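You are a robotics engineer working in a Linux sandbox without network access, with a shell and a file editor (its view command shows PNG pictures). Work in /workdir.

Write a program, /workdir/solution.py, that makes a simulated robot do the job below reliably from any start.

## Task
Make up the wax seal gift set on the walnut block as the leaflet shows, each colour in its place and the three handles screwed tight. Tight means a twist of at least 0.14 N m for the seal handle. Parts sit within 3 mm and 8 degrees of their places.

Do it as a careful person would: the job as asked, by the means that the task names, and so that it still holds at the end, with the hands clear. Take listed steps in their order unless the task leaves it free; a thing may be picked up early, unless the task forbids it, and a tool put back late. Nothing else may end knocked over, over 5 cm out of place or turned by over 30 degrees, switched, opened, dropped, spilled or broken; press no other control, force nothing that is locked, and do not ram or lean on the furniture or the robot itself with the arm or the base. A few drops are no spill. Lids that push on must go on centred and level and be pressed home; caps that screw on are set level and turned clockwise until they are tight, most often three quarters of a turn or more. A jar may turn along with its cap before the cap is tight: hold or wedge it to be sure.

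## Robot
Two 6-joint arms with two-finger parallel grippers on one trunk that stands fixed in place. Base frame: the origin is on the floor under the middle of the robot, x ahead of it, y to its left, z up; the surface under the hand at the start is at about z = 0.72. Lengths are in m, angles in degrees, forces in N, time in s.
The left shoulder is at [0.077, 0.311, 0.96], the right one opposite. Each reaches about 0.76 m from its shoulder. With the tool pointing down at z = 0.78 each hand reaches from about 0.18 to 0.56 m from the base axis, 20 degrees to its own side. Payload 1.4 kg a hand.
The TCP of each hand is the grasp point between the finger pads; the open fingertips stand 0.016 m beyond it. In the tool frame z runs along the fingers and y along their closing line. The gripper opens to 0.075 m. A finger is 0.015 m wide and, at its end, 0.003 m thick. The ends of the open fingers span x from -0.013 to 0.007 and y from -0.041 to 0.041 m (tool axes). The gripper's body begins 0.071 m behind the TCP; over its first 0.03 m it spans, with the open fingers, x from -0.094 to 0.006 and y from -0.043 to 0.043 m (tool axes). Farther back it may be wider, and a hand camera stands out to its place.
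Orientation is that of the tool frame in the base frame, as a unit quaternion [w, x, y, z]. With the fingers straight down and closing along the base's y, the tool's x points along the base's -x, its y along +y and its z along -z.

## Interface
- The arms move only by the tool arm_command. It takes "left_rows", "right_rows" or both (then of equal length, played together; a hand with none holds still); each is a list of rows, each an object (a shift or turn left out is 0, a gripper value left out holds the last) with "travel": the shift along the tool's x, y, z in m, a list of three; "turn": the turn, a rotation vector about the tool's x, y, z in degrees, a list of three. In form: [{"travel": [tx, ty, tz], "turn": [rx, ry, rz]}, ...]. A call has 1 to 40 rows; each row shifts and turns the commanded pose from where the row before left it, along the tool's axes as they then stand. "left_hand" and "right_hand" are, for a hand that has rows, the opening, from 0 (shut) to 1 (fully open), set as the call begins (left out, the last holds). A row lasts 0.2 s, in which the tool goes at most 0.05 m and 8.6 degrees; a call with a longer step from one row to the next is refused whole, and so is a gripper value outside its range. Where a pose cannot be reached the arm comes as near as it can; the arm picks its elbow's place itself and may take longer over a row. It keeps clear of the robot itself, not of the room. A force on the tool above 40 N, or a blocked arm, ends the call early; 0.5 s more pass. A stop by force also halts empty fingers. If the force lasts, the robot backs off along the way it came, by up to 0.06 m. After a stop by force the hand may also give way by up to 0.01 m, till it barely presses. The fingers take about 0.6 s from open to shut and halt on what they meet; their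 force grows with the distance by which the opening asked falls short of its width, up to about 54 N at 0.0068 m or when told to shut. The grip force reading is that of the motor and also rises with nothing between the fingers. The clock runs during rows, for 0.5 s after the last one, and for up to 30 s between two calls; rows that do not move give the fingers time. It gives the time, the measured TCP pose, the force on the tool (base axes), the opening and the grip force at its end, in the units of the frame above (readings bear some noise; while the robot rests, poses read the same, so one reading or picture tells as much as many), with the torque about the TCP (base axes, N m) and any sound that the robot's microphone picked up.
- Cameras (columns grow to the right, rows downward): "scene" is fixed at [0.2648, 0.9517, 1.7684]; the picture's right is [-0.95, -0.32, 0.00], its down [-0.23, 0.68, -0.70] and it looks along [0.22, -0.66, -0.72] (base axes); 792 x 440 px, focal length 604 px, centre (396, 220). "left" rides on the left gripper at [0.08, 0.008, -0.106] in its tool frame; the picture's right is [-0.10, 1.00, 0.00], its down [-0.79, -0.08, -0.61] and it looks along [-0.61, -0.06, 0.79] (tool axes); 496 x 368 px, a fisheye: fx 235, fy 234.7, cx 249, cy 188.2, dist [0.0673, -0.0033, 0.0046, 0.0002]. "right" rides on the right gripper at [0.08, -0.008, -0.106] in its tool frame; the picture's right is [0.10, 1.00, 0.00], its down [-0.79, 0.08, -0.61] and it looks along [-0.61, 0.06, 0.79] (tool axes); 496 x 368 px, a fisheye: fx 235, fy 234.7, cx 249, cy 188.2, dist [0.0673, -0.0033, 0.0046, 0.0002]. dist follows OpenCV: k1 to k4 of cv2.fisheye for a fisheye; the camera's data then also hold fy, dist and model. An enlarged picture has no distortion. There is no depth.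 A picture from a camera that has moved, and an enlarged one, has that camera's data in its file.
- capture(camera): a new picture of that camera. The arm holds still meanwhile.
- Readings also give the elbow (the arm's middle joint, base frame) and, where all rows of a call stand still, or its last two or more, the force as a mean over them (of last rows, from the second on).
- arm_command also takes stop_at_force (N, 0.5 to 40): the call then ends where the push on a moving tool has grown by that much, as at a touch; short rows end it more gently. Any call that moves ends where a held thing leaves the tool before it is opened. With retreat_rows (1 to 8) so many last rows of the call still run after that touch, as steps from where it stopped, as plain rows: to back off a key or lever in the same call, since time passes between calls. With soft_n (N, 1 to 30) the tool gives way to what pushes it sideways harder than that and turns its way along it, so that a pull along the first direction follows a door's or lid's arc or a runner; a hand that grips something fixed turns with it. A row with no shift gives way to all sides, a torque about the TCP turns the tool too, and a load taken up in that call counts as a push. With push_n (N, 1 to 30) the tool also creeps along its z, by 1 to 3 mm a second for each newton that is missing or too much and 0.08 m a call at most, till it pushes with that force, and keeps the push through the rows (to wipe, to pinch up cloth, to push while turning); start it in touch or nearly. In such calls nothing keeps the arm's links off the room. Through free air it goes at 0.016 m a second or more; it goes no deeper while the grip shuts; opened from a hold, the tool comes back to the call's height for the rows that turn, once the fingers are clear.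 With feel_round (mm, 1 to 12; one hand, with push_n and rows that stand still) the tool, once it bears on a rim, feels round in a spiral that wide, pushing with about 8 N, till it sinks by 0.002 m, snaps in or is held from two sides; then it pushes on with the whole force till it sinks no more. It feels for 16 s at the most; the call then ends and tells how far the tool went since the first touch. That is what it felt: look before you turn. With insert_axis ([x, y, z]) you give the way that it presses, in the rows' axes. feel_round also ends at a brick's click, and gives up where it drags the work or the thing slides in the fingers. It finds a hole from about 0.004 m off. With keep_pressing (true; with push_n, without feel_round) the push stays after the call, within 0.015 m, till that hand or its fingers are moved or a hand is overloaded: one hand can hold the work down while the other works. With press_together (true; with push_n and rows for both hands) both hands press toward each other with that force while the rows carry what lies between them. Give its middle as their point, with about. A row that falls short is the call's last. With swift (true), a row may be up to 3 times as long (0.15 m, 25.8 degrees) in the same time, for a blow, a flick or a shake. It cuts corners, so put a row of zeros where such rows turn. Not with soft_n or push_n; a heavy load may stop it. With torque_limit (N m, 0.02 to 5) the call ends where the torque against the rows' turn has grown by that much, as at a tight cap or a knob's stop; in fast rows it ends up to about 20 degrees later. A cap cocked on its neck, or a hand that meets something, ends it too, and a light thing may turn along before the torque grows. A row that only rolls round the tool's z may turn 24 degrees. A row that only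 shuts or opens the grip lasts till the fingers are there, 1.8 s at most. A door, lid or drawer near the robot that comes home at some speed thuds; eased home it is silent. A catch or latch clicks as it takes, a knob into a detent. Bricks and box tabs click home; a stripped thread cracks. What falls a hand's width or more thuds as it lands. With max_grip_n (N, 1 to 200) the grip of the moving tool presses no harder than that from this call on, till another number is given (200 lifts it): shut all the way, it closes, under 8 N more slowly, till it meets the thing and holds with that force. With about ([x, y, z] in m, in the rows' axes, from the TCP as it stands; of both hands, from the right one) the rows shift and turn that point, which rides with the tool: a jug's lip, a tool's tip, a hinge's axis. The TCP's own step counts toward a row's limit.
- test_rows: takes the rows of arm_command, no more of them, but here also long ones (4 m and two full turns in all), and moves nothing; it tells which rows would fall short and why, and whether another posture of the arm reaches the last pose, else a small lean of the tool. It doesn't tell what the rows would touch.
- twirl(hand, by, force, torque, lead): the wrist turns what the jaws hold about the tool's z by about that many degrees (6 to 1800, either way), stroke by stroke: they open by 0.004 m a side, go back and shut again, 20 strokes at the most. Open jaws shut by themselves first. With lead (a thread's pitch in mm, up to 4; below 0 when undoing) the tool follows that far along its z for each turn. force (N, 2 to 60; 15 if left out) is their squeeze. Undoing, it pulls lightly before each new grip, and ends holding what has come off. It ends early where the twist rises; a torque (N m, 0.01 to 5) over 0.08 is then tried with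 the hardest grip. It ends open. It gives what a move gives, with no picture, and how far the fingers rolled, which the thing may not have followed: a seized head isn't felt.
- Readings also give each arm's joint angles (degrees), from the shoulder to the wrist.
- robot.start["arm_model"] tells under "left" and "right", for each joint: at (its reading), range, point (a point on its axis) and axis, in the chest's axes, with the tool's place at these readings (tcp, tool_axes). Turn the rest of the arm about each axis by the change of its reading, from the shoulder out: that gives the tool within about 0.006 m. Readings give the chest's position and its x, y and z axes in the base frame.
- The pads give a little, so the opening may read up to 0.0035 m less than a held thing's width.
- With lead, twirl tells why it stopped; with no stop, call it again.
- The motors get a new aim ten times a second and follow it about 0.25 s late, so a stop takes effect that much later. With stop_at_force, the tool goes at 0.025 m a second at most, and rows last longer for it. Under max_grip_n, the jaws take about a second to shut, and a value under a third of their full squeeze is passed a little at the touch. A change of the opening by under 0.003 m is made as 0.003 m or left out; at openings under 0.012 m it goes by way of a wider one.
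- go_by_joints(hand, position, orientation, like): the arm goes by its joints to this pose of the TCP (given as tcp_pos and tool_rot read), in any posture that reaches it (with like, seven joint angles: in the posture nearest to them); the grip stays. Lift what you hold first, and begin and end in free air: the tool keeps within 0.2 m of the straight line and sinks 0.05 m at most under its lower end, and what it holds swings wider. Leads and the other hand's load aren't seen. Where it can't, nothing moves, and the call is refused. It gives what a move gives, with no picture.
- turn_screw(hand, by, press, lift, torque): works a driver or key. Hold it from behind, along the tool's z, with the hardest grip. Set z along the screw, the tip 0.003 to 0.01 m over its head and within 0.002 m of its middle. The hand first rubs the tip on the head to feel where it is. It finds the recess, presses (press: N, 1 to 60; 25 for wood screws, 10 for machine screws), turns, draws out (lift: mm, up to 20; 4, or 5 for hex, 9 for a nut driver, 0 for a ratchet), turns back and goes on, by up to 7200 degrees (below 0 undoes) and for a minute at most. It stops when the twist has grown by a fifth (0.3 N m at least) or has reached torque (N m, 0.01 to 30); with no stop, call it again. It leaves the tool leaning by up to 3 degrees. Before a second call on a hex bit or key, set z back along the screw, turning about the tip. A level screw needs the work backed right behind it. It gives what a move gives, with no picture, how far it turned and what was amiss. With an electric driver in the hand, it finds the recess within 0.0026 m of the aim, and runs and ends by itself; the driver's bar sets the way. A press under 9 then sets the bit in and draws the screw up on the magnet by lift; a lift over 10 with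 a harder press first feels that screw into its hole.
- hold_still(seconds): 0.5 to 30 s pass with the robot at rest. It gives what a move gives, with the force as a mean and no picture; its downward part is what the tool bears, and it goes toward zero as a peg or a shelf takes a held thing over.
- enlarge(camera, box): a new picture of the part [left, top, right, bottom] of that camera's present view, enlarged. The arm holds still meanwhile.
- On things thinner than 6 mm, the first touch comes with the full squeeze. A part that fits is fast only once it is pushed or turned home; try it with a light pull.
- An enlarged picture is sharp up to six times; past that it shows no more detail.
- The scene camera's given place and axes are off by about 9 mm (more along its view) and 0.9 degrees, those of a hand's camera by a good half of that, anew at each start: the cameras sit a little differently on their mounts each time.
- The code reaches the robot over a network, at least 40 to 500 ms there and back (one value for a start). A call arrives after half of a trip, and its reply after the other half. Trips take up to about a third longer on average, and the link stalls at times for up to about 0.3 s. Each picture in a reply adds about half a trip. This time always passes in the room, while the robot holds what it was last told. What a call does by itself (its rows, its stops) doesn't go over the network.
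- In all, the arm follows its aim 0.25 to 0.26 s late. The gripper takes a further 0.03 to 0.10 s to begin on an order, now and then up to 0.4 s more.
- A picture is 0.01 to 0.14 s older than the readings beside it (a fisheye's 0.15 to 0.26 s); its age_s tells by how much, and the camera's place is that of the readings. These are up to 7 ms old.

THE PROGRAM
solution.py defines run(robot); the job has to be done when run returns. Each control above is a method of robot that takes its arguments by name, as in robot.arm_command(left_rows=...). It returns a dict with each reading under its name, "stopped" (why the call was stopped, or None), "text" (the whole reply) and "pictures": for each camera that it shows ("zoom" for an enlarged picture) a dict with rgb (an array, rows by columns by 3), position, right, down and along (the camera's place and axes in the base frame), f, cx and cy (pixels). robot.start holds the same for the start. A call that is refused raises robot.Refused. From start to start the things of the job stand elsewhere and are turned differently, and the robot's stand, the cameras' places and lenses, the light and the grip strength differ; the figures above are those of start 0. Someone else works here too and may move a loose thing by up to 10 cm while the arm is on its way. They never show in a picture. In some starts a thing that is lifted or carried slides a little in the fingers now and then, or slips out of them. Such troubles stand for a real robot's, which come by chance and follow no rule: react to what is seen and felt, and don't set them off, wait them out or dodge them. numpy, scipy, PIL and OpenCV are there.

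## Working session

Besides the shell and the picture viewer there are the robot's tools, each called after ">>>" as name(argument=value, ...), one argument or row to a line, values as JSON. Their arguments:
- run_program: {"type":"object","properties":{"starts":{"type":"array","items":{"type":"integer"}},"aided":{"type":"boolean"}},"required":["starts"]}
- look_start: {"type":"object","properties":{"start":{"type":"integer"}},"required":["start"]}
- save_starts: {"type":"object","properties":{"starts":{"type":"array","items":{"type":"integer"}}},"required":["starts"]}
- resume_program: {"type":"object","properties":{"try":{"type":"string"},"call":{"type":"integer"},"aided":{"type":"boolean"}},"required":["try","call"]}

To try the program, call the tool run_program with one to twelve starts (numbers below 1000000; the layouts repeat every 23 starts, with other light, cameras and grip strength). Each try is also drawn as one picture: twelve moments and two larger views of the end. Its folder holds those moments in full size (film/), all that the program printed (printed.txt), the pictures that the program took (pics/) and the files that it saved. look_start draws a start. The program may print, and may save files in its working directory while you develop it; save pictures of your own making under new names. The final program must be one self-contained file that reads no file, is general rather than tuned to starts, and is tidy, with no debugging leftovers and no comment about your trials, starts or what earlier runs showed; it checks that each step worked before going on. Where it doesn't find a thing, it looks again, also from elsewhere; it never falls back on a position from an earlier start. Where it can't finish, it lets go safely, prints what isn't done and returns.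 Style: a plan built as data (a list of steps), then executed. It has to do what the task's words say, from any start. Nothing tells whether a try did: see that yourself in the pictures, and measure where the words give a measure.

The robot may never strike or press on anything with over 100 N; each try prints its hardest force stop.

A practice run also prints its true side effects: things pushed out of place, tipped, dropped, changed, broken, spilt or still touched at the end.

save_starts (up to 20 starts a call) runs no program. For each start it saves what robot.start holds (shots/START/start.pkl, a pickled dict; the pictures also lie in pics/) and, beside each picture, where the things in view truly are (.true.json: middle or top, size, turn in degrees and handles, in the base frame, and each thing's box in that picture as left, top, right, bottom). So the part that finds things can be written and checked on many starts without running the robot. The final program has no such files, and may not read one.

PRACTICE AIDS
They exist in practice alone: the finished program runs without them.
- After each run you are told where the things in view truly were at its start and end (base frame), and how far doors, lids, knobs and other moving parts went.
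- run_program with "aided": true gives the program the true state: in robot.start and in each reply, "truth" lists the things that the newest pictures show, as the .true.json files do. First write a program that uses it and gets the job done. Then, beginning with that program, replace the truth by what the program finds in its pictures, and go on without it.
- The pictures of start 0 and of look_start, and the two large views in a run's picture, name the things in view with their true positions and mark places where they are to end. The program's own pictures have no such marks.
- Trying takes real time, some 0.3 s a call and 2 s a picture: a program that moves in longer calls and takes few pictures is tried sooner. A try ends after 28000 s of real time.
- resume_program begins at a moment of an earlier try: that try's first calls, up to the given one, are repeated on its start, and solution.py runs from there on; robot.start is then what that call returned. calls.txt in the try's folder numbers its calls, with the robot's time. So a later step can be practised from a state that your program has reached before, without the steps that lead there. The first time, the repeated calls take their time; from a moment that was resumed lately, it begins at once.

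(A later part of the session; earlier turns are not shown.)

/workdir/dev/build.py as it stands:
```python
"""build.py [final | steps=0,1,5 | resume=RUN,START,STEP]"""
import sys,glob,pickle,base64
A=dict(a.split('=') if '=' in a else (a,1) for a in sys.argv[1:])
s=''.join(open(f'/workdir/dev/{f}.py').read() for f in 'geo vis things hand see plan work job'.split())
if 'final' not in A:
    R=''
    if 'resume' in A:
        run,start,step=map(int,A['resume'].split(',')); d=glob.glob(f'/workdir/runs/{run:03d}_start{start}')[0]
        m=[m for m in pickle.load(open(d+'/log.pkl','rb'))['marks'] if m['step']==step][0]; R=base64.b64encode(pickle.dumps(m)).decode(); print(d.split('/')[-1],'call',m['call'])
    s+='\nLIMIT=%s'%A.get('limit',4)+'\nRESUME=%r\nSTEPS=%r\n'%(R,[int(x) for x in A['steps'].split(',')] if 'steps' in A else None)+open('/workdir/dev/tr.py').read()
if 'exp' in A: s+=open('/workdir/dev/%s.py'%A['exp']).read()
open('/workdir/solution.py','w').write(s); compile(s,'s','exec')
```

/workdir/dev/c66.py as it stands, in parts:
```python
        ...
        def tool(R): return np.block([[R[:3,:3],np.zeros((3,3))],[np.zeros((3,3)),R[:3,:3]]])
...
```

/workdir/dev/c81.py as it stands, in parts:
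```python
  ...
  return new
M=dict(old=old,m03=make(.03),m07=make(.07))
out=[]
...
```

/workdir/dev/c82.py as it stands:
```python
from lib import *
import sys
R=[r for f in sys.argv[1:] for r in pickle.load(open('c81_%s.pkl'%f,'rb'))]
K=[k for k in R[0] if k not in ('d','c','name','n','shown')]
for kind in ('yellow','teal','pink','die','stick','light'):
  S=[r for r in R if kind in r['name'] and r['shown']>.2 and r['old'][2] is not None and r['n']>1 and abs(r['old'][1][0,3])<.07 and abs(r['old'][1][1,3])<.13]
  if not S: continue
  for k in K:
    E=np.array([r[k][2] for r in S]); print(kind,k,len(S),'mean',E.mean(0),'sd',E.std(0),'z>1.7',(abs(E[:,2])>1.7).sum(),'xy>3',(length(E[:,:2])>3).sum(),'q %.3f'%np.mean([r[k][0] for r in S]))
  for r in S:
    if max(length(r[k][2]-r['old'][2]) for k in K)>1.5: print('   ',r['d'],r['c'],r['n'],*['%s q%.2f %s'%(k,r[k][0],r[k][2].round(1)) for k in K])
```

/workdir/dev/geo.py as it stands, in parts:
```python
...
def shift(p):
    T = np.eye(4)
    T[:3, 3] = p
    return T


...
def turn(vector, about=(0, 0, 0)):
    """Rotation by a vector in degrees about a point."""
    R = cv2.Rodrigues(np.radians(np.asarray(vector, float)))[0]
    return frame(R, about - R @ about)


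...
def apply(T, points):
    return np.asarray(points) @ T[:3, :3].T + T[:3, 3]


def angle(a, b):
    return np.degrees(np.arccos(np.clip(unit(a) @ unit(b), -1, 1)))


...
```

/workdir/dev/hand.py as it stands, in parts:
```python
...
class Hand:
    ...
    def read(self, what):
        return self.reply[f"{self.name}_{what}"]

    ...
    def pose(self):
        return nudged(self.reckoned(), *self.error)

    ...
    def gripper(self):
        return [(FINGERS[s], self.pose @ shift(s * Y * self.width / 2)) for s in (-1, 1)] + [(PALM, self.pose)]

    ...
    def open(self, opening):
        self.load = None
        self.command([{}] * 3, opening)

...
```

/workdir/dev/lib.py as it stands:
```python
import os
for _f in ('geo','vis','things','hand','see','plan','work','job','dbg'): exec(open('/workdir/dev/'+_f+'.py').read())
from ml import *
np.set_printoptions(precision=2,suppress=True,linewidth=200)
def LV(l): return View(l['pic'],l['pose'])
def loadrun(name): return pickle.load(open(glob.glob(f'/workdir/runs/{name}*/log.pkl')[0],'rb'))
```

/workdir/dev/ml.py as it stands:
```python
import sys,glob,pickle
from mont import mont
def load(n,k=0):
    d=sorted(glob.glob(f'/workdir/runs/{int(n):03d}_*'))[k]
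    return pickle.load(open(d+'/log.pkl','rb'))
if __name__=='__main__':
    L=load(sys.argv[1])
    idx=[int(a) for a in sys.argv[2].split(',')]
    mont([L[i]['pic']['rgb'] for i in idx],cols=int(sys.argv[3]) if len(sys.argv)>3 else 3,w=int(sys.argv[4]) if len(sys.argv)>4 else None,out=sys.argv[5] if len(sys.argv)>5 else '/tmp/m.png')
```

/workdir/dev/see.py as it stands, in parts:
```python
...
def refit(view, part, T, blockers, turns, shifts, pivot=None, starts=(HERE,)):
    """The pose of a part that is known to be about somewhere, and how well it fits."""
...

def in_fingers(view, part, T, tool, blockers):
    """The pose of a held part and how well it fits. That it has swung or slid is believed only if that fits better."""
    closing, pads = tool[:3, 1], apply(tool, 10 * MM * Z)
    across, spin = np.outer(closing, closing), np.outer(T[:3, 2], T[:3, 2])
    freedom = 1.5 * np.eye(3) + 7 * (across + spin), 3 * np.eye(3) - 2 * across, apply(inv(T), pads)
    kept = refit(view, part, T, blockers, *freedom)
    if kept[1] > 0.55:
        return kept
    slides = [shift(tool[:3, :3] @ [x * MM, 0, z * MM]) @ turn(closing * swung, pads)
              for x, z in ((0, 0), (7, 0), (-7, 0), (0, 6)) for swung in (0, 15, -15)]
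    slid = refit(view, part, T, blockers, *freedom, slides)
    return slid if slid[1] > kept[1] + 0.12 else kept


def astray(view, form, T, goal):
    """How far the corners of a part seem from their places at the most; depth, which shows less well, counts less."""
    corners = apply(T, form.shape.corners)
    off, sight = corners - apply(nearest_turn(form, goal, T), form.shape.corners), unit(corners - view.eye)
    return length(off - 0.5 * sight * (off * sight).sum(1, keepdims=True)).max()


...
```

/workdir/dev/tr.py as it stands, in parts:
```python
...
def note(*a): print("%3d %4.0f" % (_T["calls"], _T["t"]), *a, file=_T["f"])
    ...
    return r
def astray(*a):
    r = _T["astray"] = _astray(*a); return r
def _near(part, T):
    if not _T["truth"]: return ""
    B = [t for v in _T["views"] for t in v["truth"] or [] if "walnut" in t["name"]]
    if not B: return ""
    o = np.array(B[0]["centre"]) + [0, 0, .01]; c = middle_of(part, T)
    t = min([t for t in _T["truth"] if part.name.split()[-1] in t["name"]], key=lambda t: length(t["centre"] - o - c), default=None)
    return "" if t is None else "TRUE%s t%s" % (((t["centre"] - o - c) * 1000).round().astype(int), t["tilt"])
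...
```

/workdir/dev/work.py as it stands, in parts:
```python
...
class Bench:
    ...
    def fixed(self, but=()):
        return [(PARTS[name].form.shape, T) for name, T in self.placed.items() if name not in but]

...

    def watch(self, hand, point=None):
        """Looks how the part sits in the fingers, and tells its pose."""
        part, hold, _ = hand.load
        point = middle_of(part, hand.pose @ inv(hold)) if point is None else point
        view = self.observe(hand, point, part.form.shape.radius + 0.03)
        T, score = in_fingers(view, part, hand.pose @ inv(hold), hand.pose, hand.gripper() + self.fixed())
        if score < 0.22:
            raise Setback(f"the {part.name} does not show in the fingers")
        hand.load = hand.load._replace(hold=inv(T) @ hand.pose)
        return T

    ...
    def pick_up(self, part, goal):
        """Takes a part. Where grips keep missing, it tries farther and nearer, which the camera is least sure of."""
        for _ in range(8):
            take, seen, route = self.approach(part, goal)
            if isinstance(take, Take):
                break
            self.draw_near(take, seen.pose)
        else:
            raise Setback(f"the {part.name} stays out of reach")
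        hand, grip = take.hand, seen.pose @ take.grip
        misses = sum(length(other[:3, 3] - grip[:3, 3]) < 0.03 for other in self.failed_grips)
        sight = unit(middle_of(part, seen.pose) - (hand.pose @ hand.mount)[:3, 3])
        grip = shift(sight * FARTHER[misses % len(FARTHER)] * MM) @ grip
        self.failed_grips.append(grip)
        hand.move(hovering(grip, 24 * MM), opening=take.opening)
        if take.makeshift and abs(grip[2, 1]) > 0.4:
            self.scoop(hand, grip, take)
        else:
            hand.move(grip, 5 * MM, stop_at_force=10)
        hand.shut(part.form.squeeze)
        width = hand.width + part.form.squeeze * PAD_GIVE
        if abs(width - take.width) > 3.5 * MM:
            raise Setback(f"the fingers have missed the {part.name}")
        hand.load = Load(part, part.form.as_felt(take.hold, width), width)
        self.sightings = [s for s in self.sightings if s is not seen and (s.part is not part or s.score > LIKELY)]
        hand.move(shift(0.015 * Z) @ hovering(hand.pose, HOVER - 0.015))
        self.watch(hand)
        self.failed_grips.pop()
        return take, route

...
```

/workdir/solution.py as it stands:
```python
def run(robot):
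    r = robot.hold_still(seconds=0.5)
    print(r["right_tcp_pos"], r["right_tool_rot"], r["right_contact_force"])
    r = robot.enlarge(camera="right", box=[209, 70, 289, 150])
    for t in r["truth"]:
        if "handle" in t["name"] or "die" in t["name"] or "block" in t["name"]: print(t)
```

```bash
cd /workdir/dev; python3 - <<'E'
from lib import *
R=[r for f in (30,31) for r in pickle.load(open('c81_%s.pkl'%f,'rb'))]
for r in R:
    if r['shown']>.2 and r['old'][2] is not None and r['n']>1 and abs(r['old'][1][0,3])<.07 and abs(r['old'][1][1,3])<.13 and abs(r['m07'][2][2])>1.5: print(r['d'],r['c'],r['n'],r['name'],'q%.2f'%r['m07'][0],r['m07'][2].round(1),(r['m07'][1][:3,3]*1000).round(1),'tilt %.0f true %s'%(angle(r['m07'][1][:3,2],Z),r['m07'][3]),'shown %.2f'%r['shown'])
E
sed -i 's/m03=make(.03),m07=make(.07)/m05=make(.05)/' c81.py; export OMP_NUM_THREADS=1; cp c81_30.pkl c81_h30.pkl; cp c81_31.pkl c81_h31.pkl; (timeout 570 python3 c81.py die,stick,light 30 & timeout 570 python3 c81.py die,stick,light 31; wait); python3 c82.py 30 31
```

```text
030_start10 769 2 yellow handle q0.64 [ 1.3 -0.   1.6] [-31.8 -36.2  43.9] tilt 1 true 1 shown 0.22
030_start25 580 2 pink handle q0.77 [-0.4  1.   1.9] [  39.7 -103.6   43.6] tilt 2 true 1 shown 0.44
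030_start25 583 3 pink handle q0.70 [ 0.7 -0.2  1.9] [ 35.5 -96.5  20.6] tilt 2 true 1 shown 0.37
030_start25 586 4 pink handle q0.73 [ 1.2 -2.1  2. ] [  37.9 -100.6   16.5] tilt 1 true 3 shown 0.36
030_start25 592 6 pink handle q0.79 [ 0.9 -1.1  2.2] [ 38.9 -99.4  16.3] tilt 3 true 5 shown 0.35
030_start25 595 7 pink handle q0.75 [ 1.5 -3.2  2.3] [  36.9 -100.2   23.2] tilt 1 true 8 shown 0.34
030_start25 598 8 pink handle q0.75 [ 1.7 -5.4  3.9] [ 38.9 -94.2  14.6] tilt 2 true 10 shown 0.35
030_start31 692 4 yellow handle q0.57 [-0.1  0.3  1.8] [-32.2 -40.   12.7] tilt 1 true 0 shown 0.27
031_start77 699 3 yellow handle q0.64 [-0.1  0.4  2. ] [-30.8 -41.6  22.5] tilt 0 true 1 shown 0.29
031_start77 702 4 yellow handle q0.59 [-0.6  0.6  2.2] [-31.  -40.7  13.3] tilt 1 true 1 shown 0.33
die old 159 mean [ 1.29  0.12 -0.18] sd [2.44 1.98 0.59] z>1.7 1 xy>3 65 q 0.683
die m05 159 mean [ 1.17  0.07 -0.06] sd [2.49 1.92 0.61] z>1.7 1 xy>3 65 q 0.679
    030_start9 316 3 old q0.78 [-2.  -4.2 -0.2] m05 q0.74 [-2.9 -3.6  0.9]
stick old 299 mean [ 0.85  0.   -0.72] sd [1.19 0.44 0.89] z>1.7 41 xy>3 17 q 0.794
stick m05 299 mean [ 0.32  0.03 -0.38] sd [1.18 0.42 1.12] z>1.7 35 xy>3 9 q 0.788
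    030_start1 143 4 old q0.83 [ 1.6 -0.4 -0.3] m05 q0.84 [-0.5 -0.3  0.9]
    030_start1 172 4 old q0.81 [ 0.8 -0.7 -0.9] m05 q0.77 [-0.9 -0.5  0.1]
    030_start10 85 4 old q0.73 [ 1.1 -0.2 -2.6] m05 q0.71 [-0.4  0.1 -0.4]
    030_start10 117 5 old q0.78 [0.1 0.4 0. ] m05 q0.76 [ 2.3  0.1 -2.6]
    030_start10 120 6 old q0.84 [-0.4  0.6 -0.4] m05 q0.83 [ 2.   0.2 -3.4]
    030_start25 222 3 old q0.77 [ 2.5  0.  -1.6] m05 q0.74 [ 1.   0.1 -0.5]
    030_start25 225 4 old q0.72 [ 2.8 -0.  -1. ] m05 q0.72 [0.5 0.1 0.3]
    030_start28 186 2 old q0.78 [ 2.3  0.3 -1.2] m05 q0.76 [-0.6  0.5  0.4]
    030_start28 189 3 old q0.74 [ 2.3 -0.  -0.9] m05 q0.73 [-1.7  0.3  1.3]
    030_start28 192 4 old q0.66 [ 1.8 -0.4 -2.3] m05 q0.71 [-1.8 -0.   0.5]
    030_start28 195 5 old q0.75 [ 3.3 -0.4 -1.5] m05 q0.72 [-1.1 -0.1  1. ]
    030_start28 198 6 old q0.71 [ 3.7 -0.3 -1.6] m05 q0.73 [-1.5  0.   0.7]
    030_start3 114 4 old q0.79 [ 0.4  0.4 -0. ] m05 q0.79 [-1.5  0.6  1. ]
    030_start3 199 3 old q0.77 [ 1.3 -0.7 -1.3] m05 q0.71 [ 3.1 -1.3 -3.4]
    030_start3 205 5 old q0.78 [ 1.1 -0.2 -1. ] m05 q0.73 [ 2.8 -0.7 -3. ]
    030_start31 172 3 old q0.82 [ 1.7  0.  -1. ] m05 q0.81 [ 0.1 -0.   0.1]
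    030_start31 175 4 old q0.80 [ 2.2 -0.1 -1.2] m05 q0.78 [-0.  -0.1 -0. ]
    030_start31 178 5 old q0.83 [ 1.8  0.5 -1.1] m05 q0.81 [-0.1  0.5  0.3]
    030_start31 181 6 old q0.79 [ 2.2  0.1 -1.8] m05 q0.76 [ 0.2  0.1 -0.6]
    030_start34 148 4 old q0.78 [ 1.7  0.2 -1.3] m05 q0.77 [-0.6  0.4 -0.1]
    030_start34 206 2 old q0.81 [ 2.3  0.3 -0.7] m05 q0.79 [0.1 0.5 0.4]
    030_start34 209 3 old q0.81 [ 2.6  0.6 -1.4] m05 q0.80 [ 0.3  0.7 -0.1]
    030_start4 157 2 old q0.81 [0.  0.5 0.5] m05 q0.79 [-1.4  0.3  1.3]
    030_start4 165 4 old q0.74 [ 0.9  1.1 -0.8] m05 q0.68 [-3.1  0.6  1.2]
    030_start4 196 4 old q0.80 [0.8 0.5 0.1] m05 q0.76 [-0.7  0.8  0.9]
    030_start4 219 2 old q0.76 [0.4 0.  0.8] m05 q0.78 [ 1.8 -0.2 -0.3]
    030_start4 249 2 old q0.78 [ 2.2  0.1 -0.7] m05 q0.75 [0.2 0.3 0.5]
    030_start4 252 3 old q0.76 [ 2.4 -0.3 -0.9] m05 q0.72 [-0.4 -0.1  0.7]
    030_start4 255 4 old q0.75 [ 4.5 -0.9 -1.9] m05 q0.72 [-1.5 -0.4  0.5]
    030_start4 258 5 old q0.76 [ 3.6 -0.9 -2. ] m05 q0.75 [-0.5 -0.6  0.4]
    030_start4 261 6 old q0.74 [ 4.9 -0.8 -2. ] m05 q0.70 [-1.1 -0.4  0.9]
    030_start4 264 7 old q0.81 [ 3.5 -0.9 -1.6] m05 q0.76 [-0.8 -0.6  1.2]
    030_start4 268 8 old q0.75 [ 4.  -1.2 -1.7] m05 q0.74 [ 1.9 -1.2 -0.6]
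    030_start7 166 4 old q0.75 [ 1.2 -0.3 -0.3] m05 q0.71 [-0.6 -0.   0.7]
    030_start7 195 4 old q0.70 [ 0.7 -0.1 -0.2] m05 q0.68 [-1.1  0.2  0.9]
    030_start9 90 4 old q0.69 [ 1.8  0.  -2.4] m05 q0.69 [-0.5  0.3 -0.2]
    030_start9 171 4 old q0.82 [ 1.6 -0.7 -2.2] m05 q0.78 [ 0.3 -0.5 -0.8]
    031_start69 170 2 old q0.81 [ 1.3 -0.1 -0.2] m05 q0.78 [ 0.6 -0.   1.3]
    031_start69 173 3 old q0.81 [ 0.7 -0.3 -0.5] m05 q0.79 [-0.1 -0.1  1. ]
    031_start69 204 2 old q0.60 [-4.  -1.1 -2.9] m05 q0.56 [-0.6 -1.  -3.2]
    031_start71 92 4 old q0.75 [ 1.1 -0.3 -0.6] m05 q0.75 [ 0.1 -0.1  0.5]
    031_start71 119 3 old q0.89 [ 0.4 -0.1 -0.6] m05 q0.88 [-0.6  0.   0.5]
    031_start71 122 4 old q0.90 [ 0.8 -0.5 -1.4] m05 q0.90 [-0.5 -0.4 -0.2]
    031_start72 114 3 old q0.89 [ 0.2 -0.3 -0.3] m05 q0.84 [-0.9 -0.1  1. ]
    031_start72 117 4 old q0.89 [ 0.7  0.8 -0.1] m05 q0.88 [-0.6  0.9  1.3]
    031_start73 116 3 old q0.81 [-0.6 -0.5  0.3] m05 q0.80 [-2.1 -0.7  1.1]
    031_start73 119 4 old q0.77 [-0.6 -0.2  0.1] m05 q0.78 [-2.7 -0.4  1.1]
    031_start73 253 2 old q0.76 [ 2.6 -0.3 -1.1] m05 q0.76 [ 0.7 -0.2  0.1]
    031_start73 256 3 old q0.78 [ 2.3  0.1 -1.6] m05 q0.73 [-0.2  0.4 -0.1]
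    031_start74 199 4 old q0.75 [ 1.6 -0.5 -0.6] m05 q0.71 [-0.6 -0.4  0.6]
    031_start74 205 6 old q0.77 [ 2.1 -0.4 -0.4] m05 q0.79 [-0.2 -0.2  1. ]
    031_start75 87 2 old q0.38 [ 1.1  1.5 -1.4] m05 q0.38 [ 2.1  1.3 -3.2]
    031_start75 90 3 old q0.43 [ 0.   1.5 -1.1] m05 q0.41 [ 2.3  1.  -3.7]
    031_start75 93 4 old q0.49 [ 1.4  1.  -1.3] m05 q0.46 [ 2.7  0.6 -3.2]
    031_start75 96 5 old q0.42 [2.6 1.4 1.3] m05 q0.41 [ 2.6  0.2 -3.5]
    031_start75 99 6 old q0.54 [-0.1  1.  -0.8] m05 q0.61 [ 1.9 -0.2 -4.1]
    031_start75 102 7 old q0.76 [ 0.2 -0.5 -0.9] m05 q0.74 [ 1.5 -0.8 -3.1]
    031_start75 174 3 old q0.81 [ 0.5  0.5 -0.8] m05 q0.81 [-0.8  0.6  0.3]
    031_start75 177 4 old q0.80 [ 1.5 -0.6 -1.5] m05 q0.81 [-1.  -0.4  0.2]
    031_start75 180 5 old q0.84 [ 0.5  0.4 -0.8] m05 q0.83 [-1.1  0.6  0.6]
    031_start75 183 6 old q0.81 [ 0.9 -0.4 -1.7] m05 q0.83 [-0.9 -0.2 -0.2]
    031_start75 254 3 old q0.76 [ 1.7 -0.2 -1.1] m05 q0.74 [ 0.4 -0.4 -0.2]
    031_start75 257 4 old q0.73 [ 1.8 -0.2 -1.1] m05 q0.70 [ 0.  -0.5 -0.3]
    031_start75 260 5 old q0.77 [ 1.7  0.1 -1.4] m05 q0.77 [-0.1 -0.1 -0.1]
    031_start75 263 6 old q0.72 [ 2.2  0.1 -1.2] m05 q0.73 [ 0.1 -0.3  0.1]
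    031_start79 115 4 old q0.86 [ 1.  -0.1 -0.3] m05 q0.85 [-0.2  0.   0.8]
    031_start79 144 4 old q0.69 [ 2.8 -0.3 -2.4] m05 q0.73 [ 1.3 -0.1 -1. ]
    031_start80 220 4 old q0.71 [ 2.2  0.4 -0.5] m05 q0.68 [0.3 0.4 0.2]
light old 11 mean [-0.39 -0.73  0.04] sd [0.65 0.87 0.59] z>1.7 0 xy>3 1 q 0.783
light m05 11 mean [-0.42 -0.74  0.09] sd [0.49 0.74 0.46] z>1.7 0 xy>3 0 q 0.779
    030_start4 382 4 old q0.75 [-0.9 -3.   1. ] m05 q0.80 [-0.8 -1.5  0.3]
```

```bash
cd /workdir/dev; python3 - <<'E'
s=open('see.py').read()
a=s.index('def in_fingers'); b=s.index('def astray')
s=s[:a]+'''def in_fingers(view, part, T, tool, blockers, firm):
    """The pose of a held part and how well it fits. That it has swung or slid is believed only if that fits better.

    Nor is a firm hold readily taken to have crept on the pads."""
    closing, pads = tool[:3, 1], apply(tool, 10 * MM * Z)
    across, spin = np.outer(closing, closing), np.outer(T[:3, 2], T[:3, 2])
    turns, shifts, pivot = 1.5 * np.eye(3) + 7 * (across + spin), 3 * np.eye(3) - 2 * across, apply(inv(T), pads)
    kept = refit(view, part, T, blockers, turns, shifts, pivot)
    if firm:
        unmoved = refit(view, part, T, blockers, turns, 0.15 * np.eye(3) + 0.3 * across, pivot)
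        kept = unmoved if unmoved[1] > kept[1] - 0.05 else kept
    if kept[1] > 0.55:
        return kept
    slides = [shift(tool[:3, :3] @ [x * MM, 0, z * MM]) @ turn(closing * swung, pads)
              for x, z in ((0, 0), (7, 0), (-7, 0), (0, 6)) for swung in (0, 15, -15)]
    slid = refit(view, part, T, blockers, turns, shifts, pivot, slides)
    return slid if slid[1] > kept[1] + 0.12 else kept


'''+s[b:]
open('see.py','w').write(s)
s=open('work.py').read()
s=s.replace('''    def watch(self, hand, point=None):
        """Looks how the part sits in the fingers, and tells its pose."""
        part, hold, _ = hand.load
''','''    def watch(self, hand, point=None, first=False):
        """Looks how the part sits in the fingers, and tells its pose."""
        part, hold, _ = hand.load
''')
s=s.replace('''        T, score = in_fingers(view, part, hand.pose @ inv(hold), hand.pose, hand.gripper() + self.fixed())
''','''        T, score = in_fingers(view, part, hand.pose @ inv(hold), hand.pose, hand.gripper() + self.fixed(),
                              firm=part.form is HANDLE and not first)
''')
s=s.replace('''        self.watch(hand)
        self.failed_grips.pop()''','''        self.watch(hand, first=True)
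        self.failed_grips.pop()''')
open('work.py','w').write(s)
s=open('tr.py').read()
s=s.replace('''def astray(*a):''','''_inf = in_fingers
def in_fingers(view, part, *a, **k):
    r = _inf(view, part, *a, **k)
    if r[0] is not view.rec["items"][-1][1]: view.rec["items"].append((part.name, *r)); note("   fit", part.name, "q%.2f" % r[1], "at", r[0][:3, 3] * 1000, "t%.1f" % angle(r[0][:3, 2], Z), "chosen", _near(part, r[0]))
    return r
def astray(*a):''')
open('tr.py','w').write(s)
E
python3 build.py limit=7 steps=0,1,8,9,10,11,12,15; OMP_NUM_THREADS=1 python3 c62.py 2>&1 | tail -3
```

```text
  File "<string>", line 341, in fetch
  File "<string>", line 319, in pick_up
TypeError: <lambda>() got an unexpected keyword argument 'first'
```

>>> run_program(
  starts=[18,15,41,38],
  aided=true,
)

```text
start 18: the program ran to its end; ended at 589 s after 344 calls; force stops 0; side effects: none; picture: runs/038_start18/film.png
truly, at the start (base frame, m): square seal die middle [0.381, 0.0, 0.736], turned -7.0 degrees; hexagonal seal die middle [0.65, -0.05, 0.732], turned -88.0 degrees; triangular seal die middle [0.649, -0.263, 0.732], turned 56.0 degrees; sealing wax stick middle [0.377, 0.298, 0.727], turned -9.0 degrees; sealing wax stick middle [0.465, 0.265, 0.736], turned -94.0 degrees; sealing wax stick middle [0.452, 0.453, 0.735], turned 146.0 degrees; sealing wax stick middle [0.504, 0.348, 0.736], turned 150.0 degrees; tea light middle [0.61, 0.314, 0.737], turned -49.0 degrees; seal handle middle [0.516, -0.241, 0.745], turned 177.0 degrees; seal handle middle [0.429, -0.134, 0.741], turned -162.0 degrees; seal handle middle [0.524, -0.199, 0.743], turned 168.0 degrees; folded blue t-shirt middle [0.29, -0.697, 0.751], turned -89.0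 degrees; folded blue t-shirt middle [0.294, -0.704, 0.73], turned -91.0 degrees; round stamp middle [0.46, -0.62, 0.736], turned -90.0 degrees
truly, at the end (base frame, m): square seal die middle [0.553, 0.036, 0.753], turned -90.0 degrees; hexagonal seal die middle [0.553, -0.024, 0.753], turned -90.0 degrees; triangular seal die middle [0.481, 0.032, 0.753], turned 148.0 degrees; sealing wax stick middle [0.377, 0.298, 0.727], turned -9.0 degrees; sealing wax stick middle [0.465, 0.265, 0.736], turned -94.0 degrees; sealing wax stick middle [0.452, 0.454, 0.735], turned 145.0 degrees; sealing wax stick middle [0.504, 0.348, 0.736], turned 150.0 degrees; tea light middle [0.61, 0.314, 0.737], turned -49.0 degrees; seal handle middle [0.515, -0.235, 0.744], turned 116.0 degrees; seal handle middle [0.429, -0.134, 0.741], turned -162.0 degrees; seal handle middle [0.484, 0.036, 0.795], turned -58.0 degrees; round stamp middle [0.46, -0.62, 0.736], turned -90.0 degrees; folded blue t-shirt middle [0.29, -0.697, 0.751], turned -89.0 degrees; folded blue t-shirt middle [0.294, -0.704, 0.73], turned -91.0 degrees

start 15: the program ran to its end; ended at 671 s after 336 calls; force stops 0; side effects: none; picture: runs/038_start15/film.png
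truly, at the start (base frame, m): square seal die middle [0.651, -0.201, 0.732], turned -79.0 degrees; hexagonal seal die middle [0.439, -0.05, 0.741], turned 39.0 degrees; triangular seal die middle [0.389, -0.139, 0.74], turned -37.0 degrees; sealing wax stick middle [0.587, 0.35, 0.736], turned 99.0 degrees; sealing wax stick middle [0.419, 0.311, 0.736], turned -110.0 degrees; sealing wax stick middle [0.454, 0.409, 0.736], turned 162.0 degrees; sealing wax stick middle [0.561, 0.293, 0.736], turned 71.0 degrees; tea light middle [0.55, 0.472, 0.737], turned -107.0 degrees; seal handle middle [0.649, -0.013, 0.738], turned 22.0 degrees; seal handle middle [0.59, -0.126, 0.743], turned 55.0 degrees; seal handle middle [0.273, -0.262, 0.732], turned -169.0 degrees; walnut gift block middle [0.515, 0.125, 0.738], turned -90.0 degrees; seal set kit board middle [0.515, 0.125, 0.732], turned -90.0 degrees
truly, at the end (base frame, m): square seal die middle [0.552, 0.086, 0.753], turned 0.0 degrees; hexagonal seal die middle [0.552, 0.026, 0.753], turned -30.0 degrees; triangular seal die middle [0.481, 0.09, 0.753], turned 28.0 degrees; sealing wax stick middle [0.587, 0.35, 0.736], turned 99.0 degrees; sealing wax stick middle [0.419, 0.311, 0.736], turned -110.0 degrees; sealing wax stick middle [0.454, 0.409, 0.736], turned 162.0 degrees; sealing wax stick middle [0.561, 0.293, 0.736], turned 71.0 degrees; tea light middle [0.55, 0.472, 0.737], turned -107.0 degrees; seal handle middle [0.649, -0.013, 0.738], turned 22.0 degrees; seal handle middle [0.59, -0.125, 0.743], turned 108.0 degrees; seal handle middle [0.484, 0.086, 0.795], turned 75.0 degrees; round stamp middle [0.46, -0.57, 0.736], turned -90.0 degrees; folded blue t-shirt middle [0.29, -0.647, 0.751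], turned -89.0 degrees; folded blue t-shirt middle [0.294, -0.654, 0.73], turned -91.0 degrees; walnut gift block middle [0.516, 0.125, 0.738], turned -90.0 degrees

start 41: the program ran to its end; ended at 837 s after 406 calls; force stops 0; side effects: none; picture: runs/038_start41/film.png
truly, at the start (base frame, m): square seal die middle [0.381, 0.0, 0.736], turned -7.0 degrees; hexagonal seal die middle [0.65, -0.05, 0.732], turned -88.0 degrees; triangular seal die middle [0.649, -0.263, 0.732], turned 56.0 degrees; sealing wax stick middle [0.377, 0.298, 0.727], turned -9.0 degrees; sealing wax stick middle [0.465, 0.265, 0.736], turned -94.0 degrees; sealing wax stick middle [0.452, 0.453, 0.735], turned 146.0 degrees; sealing wax stick middle [0.504, 0.348, 0.736], turned 150.0 degrees; tea light middle [0.61, 0.314, 0.737], turned -49.0 degrees; seal handle middle [0.516, -0.241, 0.745], turned 177.0 degrees; seal handle middle [0.429, -0.134, 0.741], turned -162.0 degrees; seal handle middle [0.524, -0.199, 0.743], turned 168.0 degrees; folded blue t-shirt middle [0.29, -0.697, 0.751], turned -89.0 degrees; round stamp middle [0.46, -0.62, 0.736], turned -90.0 degrees; folded blue t-shirt middle [0.294, -0.704, 0.73], turned -91.0 degrees
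truly, at the end (base frame, m): square seal die middle [0.552, 0.036, 0.753], turned -90.0 degrees; hexagonal seal die middle [0.553, -0.025, 0.753], turned -90.0 degrees; triangular seal die middle [0.482, 0.04, 0.753], turned 28.0 degrees; sealing wax stick middle [0.377, 0.298, 0.727], turned -9.0 degrees; sealing wax stick middle [0.465, 0.265, 0.736], turned -94.0 degrees; sealing wax stick middle [0.452, 0.454, 0.735], turned 145.0 degrees; sealing wax stick middle [0.504, 0.348, 0.736], turned 150.0 degrees; tea light middle [0.61, 0.314, 0.737], turned -49.0 degrees; seal handle middle [0.515, -0.235, 0.744], turned 116.0 degrees; seal handle middle [0.429, -0.134, 0.741], turned -162.0 degrees; seal handle middle [0.484, 0.036, 0.795], turned -52.0 degrees; round stamp middle [0.46, -0.62, 0.736], turned -90.0 degrees; folded blue t-shirt middle [0.29, -0.697, 0.751], turned -89.0 degrees; folded blue t-shirt middle [0.294, -0.704, 0.73], turned -91.0 degrees

start 38: the program ran to its end; ended at 701 s after 327 calls; force stops 0; side effects: none; picture: runs/038_start38/film.png
truly, at the start (base frame, m): square seal die middle [0.651, -0.201, 0.732], turned -79.0 degrees; hexagonal seal die middle [0.439, -0.05, 0.741], turned 39.0 degrees; triangular seal die middle [0.389, -0.139, 0.74], turned -37.0 degrees; sealing wax stick middle [0.587, 0.35, 0.736], turned 99.0 degrees; sealing wax stick middle [0.419, 0.311, 0.736], turned -110.0 degrees; sealing wax stick middle [0.454, 0.409, 0.736], turned 162.0 degrees; sealing wax stick middle [0.561, 0.293, 0.736], turned 71.0 degrees; tea light middle [0.55, 0.472, 0.737], turned -107.0 degrees; seal handle middle [0.649, -0.013, 0.738], turned 22.0 degrees; seal handle middle [0.59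, -0.126, 0.743], turned 55.0 degrees; seal handle middle [0.273, -0.262, 0.732], turned -169.0 degrees; walnut gift block middle [0.515, 0.125, 0.738], turned -90.0 degrees; seal set kit board middle [0.515, 0.125, 0.732], turned -90.0 degrees
truly, at the end (base frame, m): square seal die middle [0.552, 0.086, 0.753], turned 0.0 degrees; hexagonal seal die middle [0.552, 0.025, 0.753], turned 90.0 degrees; triangular seal die middle [0.481, 0.09, 0.753], turned 28.0 degrees; sealing wax stick middle [0.587, 0.35, 0.736], turned 99.0 degrees; sealing wax stick middle [0.419, 0.311, 0.736], turned -110.0 degrees; sealing wax stick middle [0.454, 0.409, 0.736], turned 162.0 degrees; sealing wax stick middle [0.561, 0.293, 0.736], turned 71.0 degrees; tea light middle [0.55, 0.472, 0.737], turned -107.0 degrees; seal handle middle [0.649, -0.013, 0.738], turned 22.0 degrees; seal handle middle [0.59, -0.125, 0.743], turned 107.0 degrees; seal handle middle [0.484, 0.085, 0.795], turned 71.0 degrees; round stamp middle [0.46, -0.57, 0.736], turned -90.0 degrees; folded blue t-shirt middle [0.29, -0.647, 0.751], turned -89.0 degrees; folded blue t-shirt middle [0.294, -0.654, 0.73], turned -91.0 degrees; walnut gift block middle [0.516, 0.125, 0.738], turned -90.0 degrees
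```

```bash
cd /workdir/dev; cat sm.sh; ./sm.sh 38; grep -n "lambda" c62.py | head
```

```text
#!/bin/bash
# one line per start: steps, | = goal put, S = set down, c = insertion try, X = setback, t = stroke
for d in /workdir/runs/$(printf %03d $1)_start*; do echo -n "${d##*start}> "; awk '/STEP/{if(n!="")printf "%s:%s ", n, c; n=$4; c=""} /put True/{c=c"|"} /put False/{c=c"S"} /corner/{c=c"c"} /SETBACK/{c=c"X"} / stroke /{c=c"T"} /shut w2[4-7].* g[3-9][0-9]\.|shut w2[4-7].* g[4-9]/{k++} /END/{e=$0} END{printf "%s:%s [%s]\n", n, c, e}' $d/trace.txt | sed -E 's/\b[0-9]+: //g'; done
15> 8:|c 9:|c 10:|c 15:|cccT [336  671 END cpu 49 rss 283]
18> 8:|c 9:|cccc 10:|c 15:|cT [344  589 END cpu 57 rss 300]
38> 8:|c 9:|c 10:|c 15:|ccT [327  700 END cpu 55 rss 285]
41> 8:|c 9:|cc 10:|cccc 15:|cT [406  837 END cpu 80 rss 303]
20:b.find=find; b.search=lambda *a:[s for s in b.sightings]; b.watch=lambda h,p=None:h.pose@inv(h.load.hold)
21:b.examine=lambda *a:0.; b.amiss=lambda *a,**k:[]
```

```bash
cd /workdir/dev; sed -i 's/b.watch=lambda h,p=None:/b.watch=lambda h,p=None,first=False:/' c62.py; OMP_NUM_THREADS=1 python3 c62.py 2>&1 | tail -2; python3 build.py final; cp ../solution.py old/final039.py; python3 build.py limit=14
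```

```text
the teal handle stays out of reach
68
```

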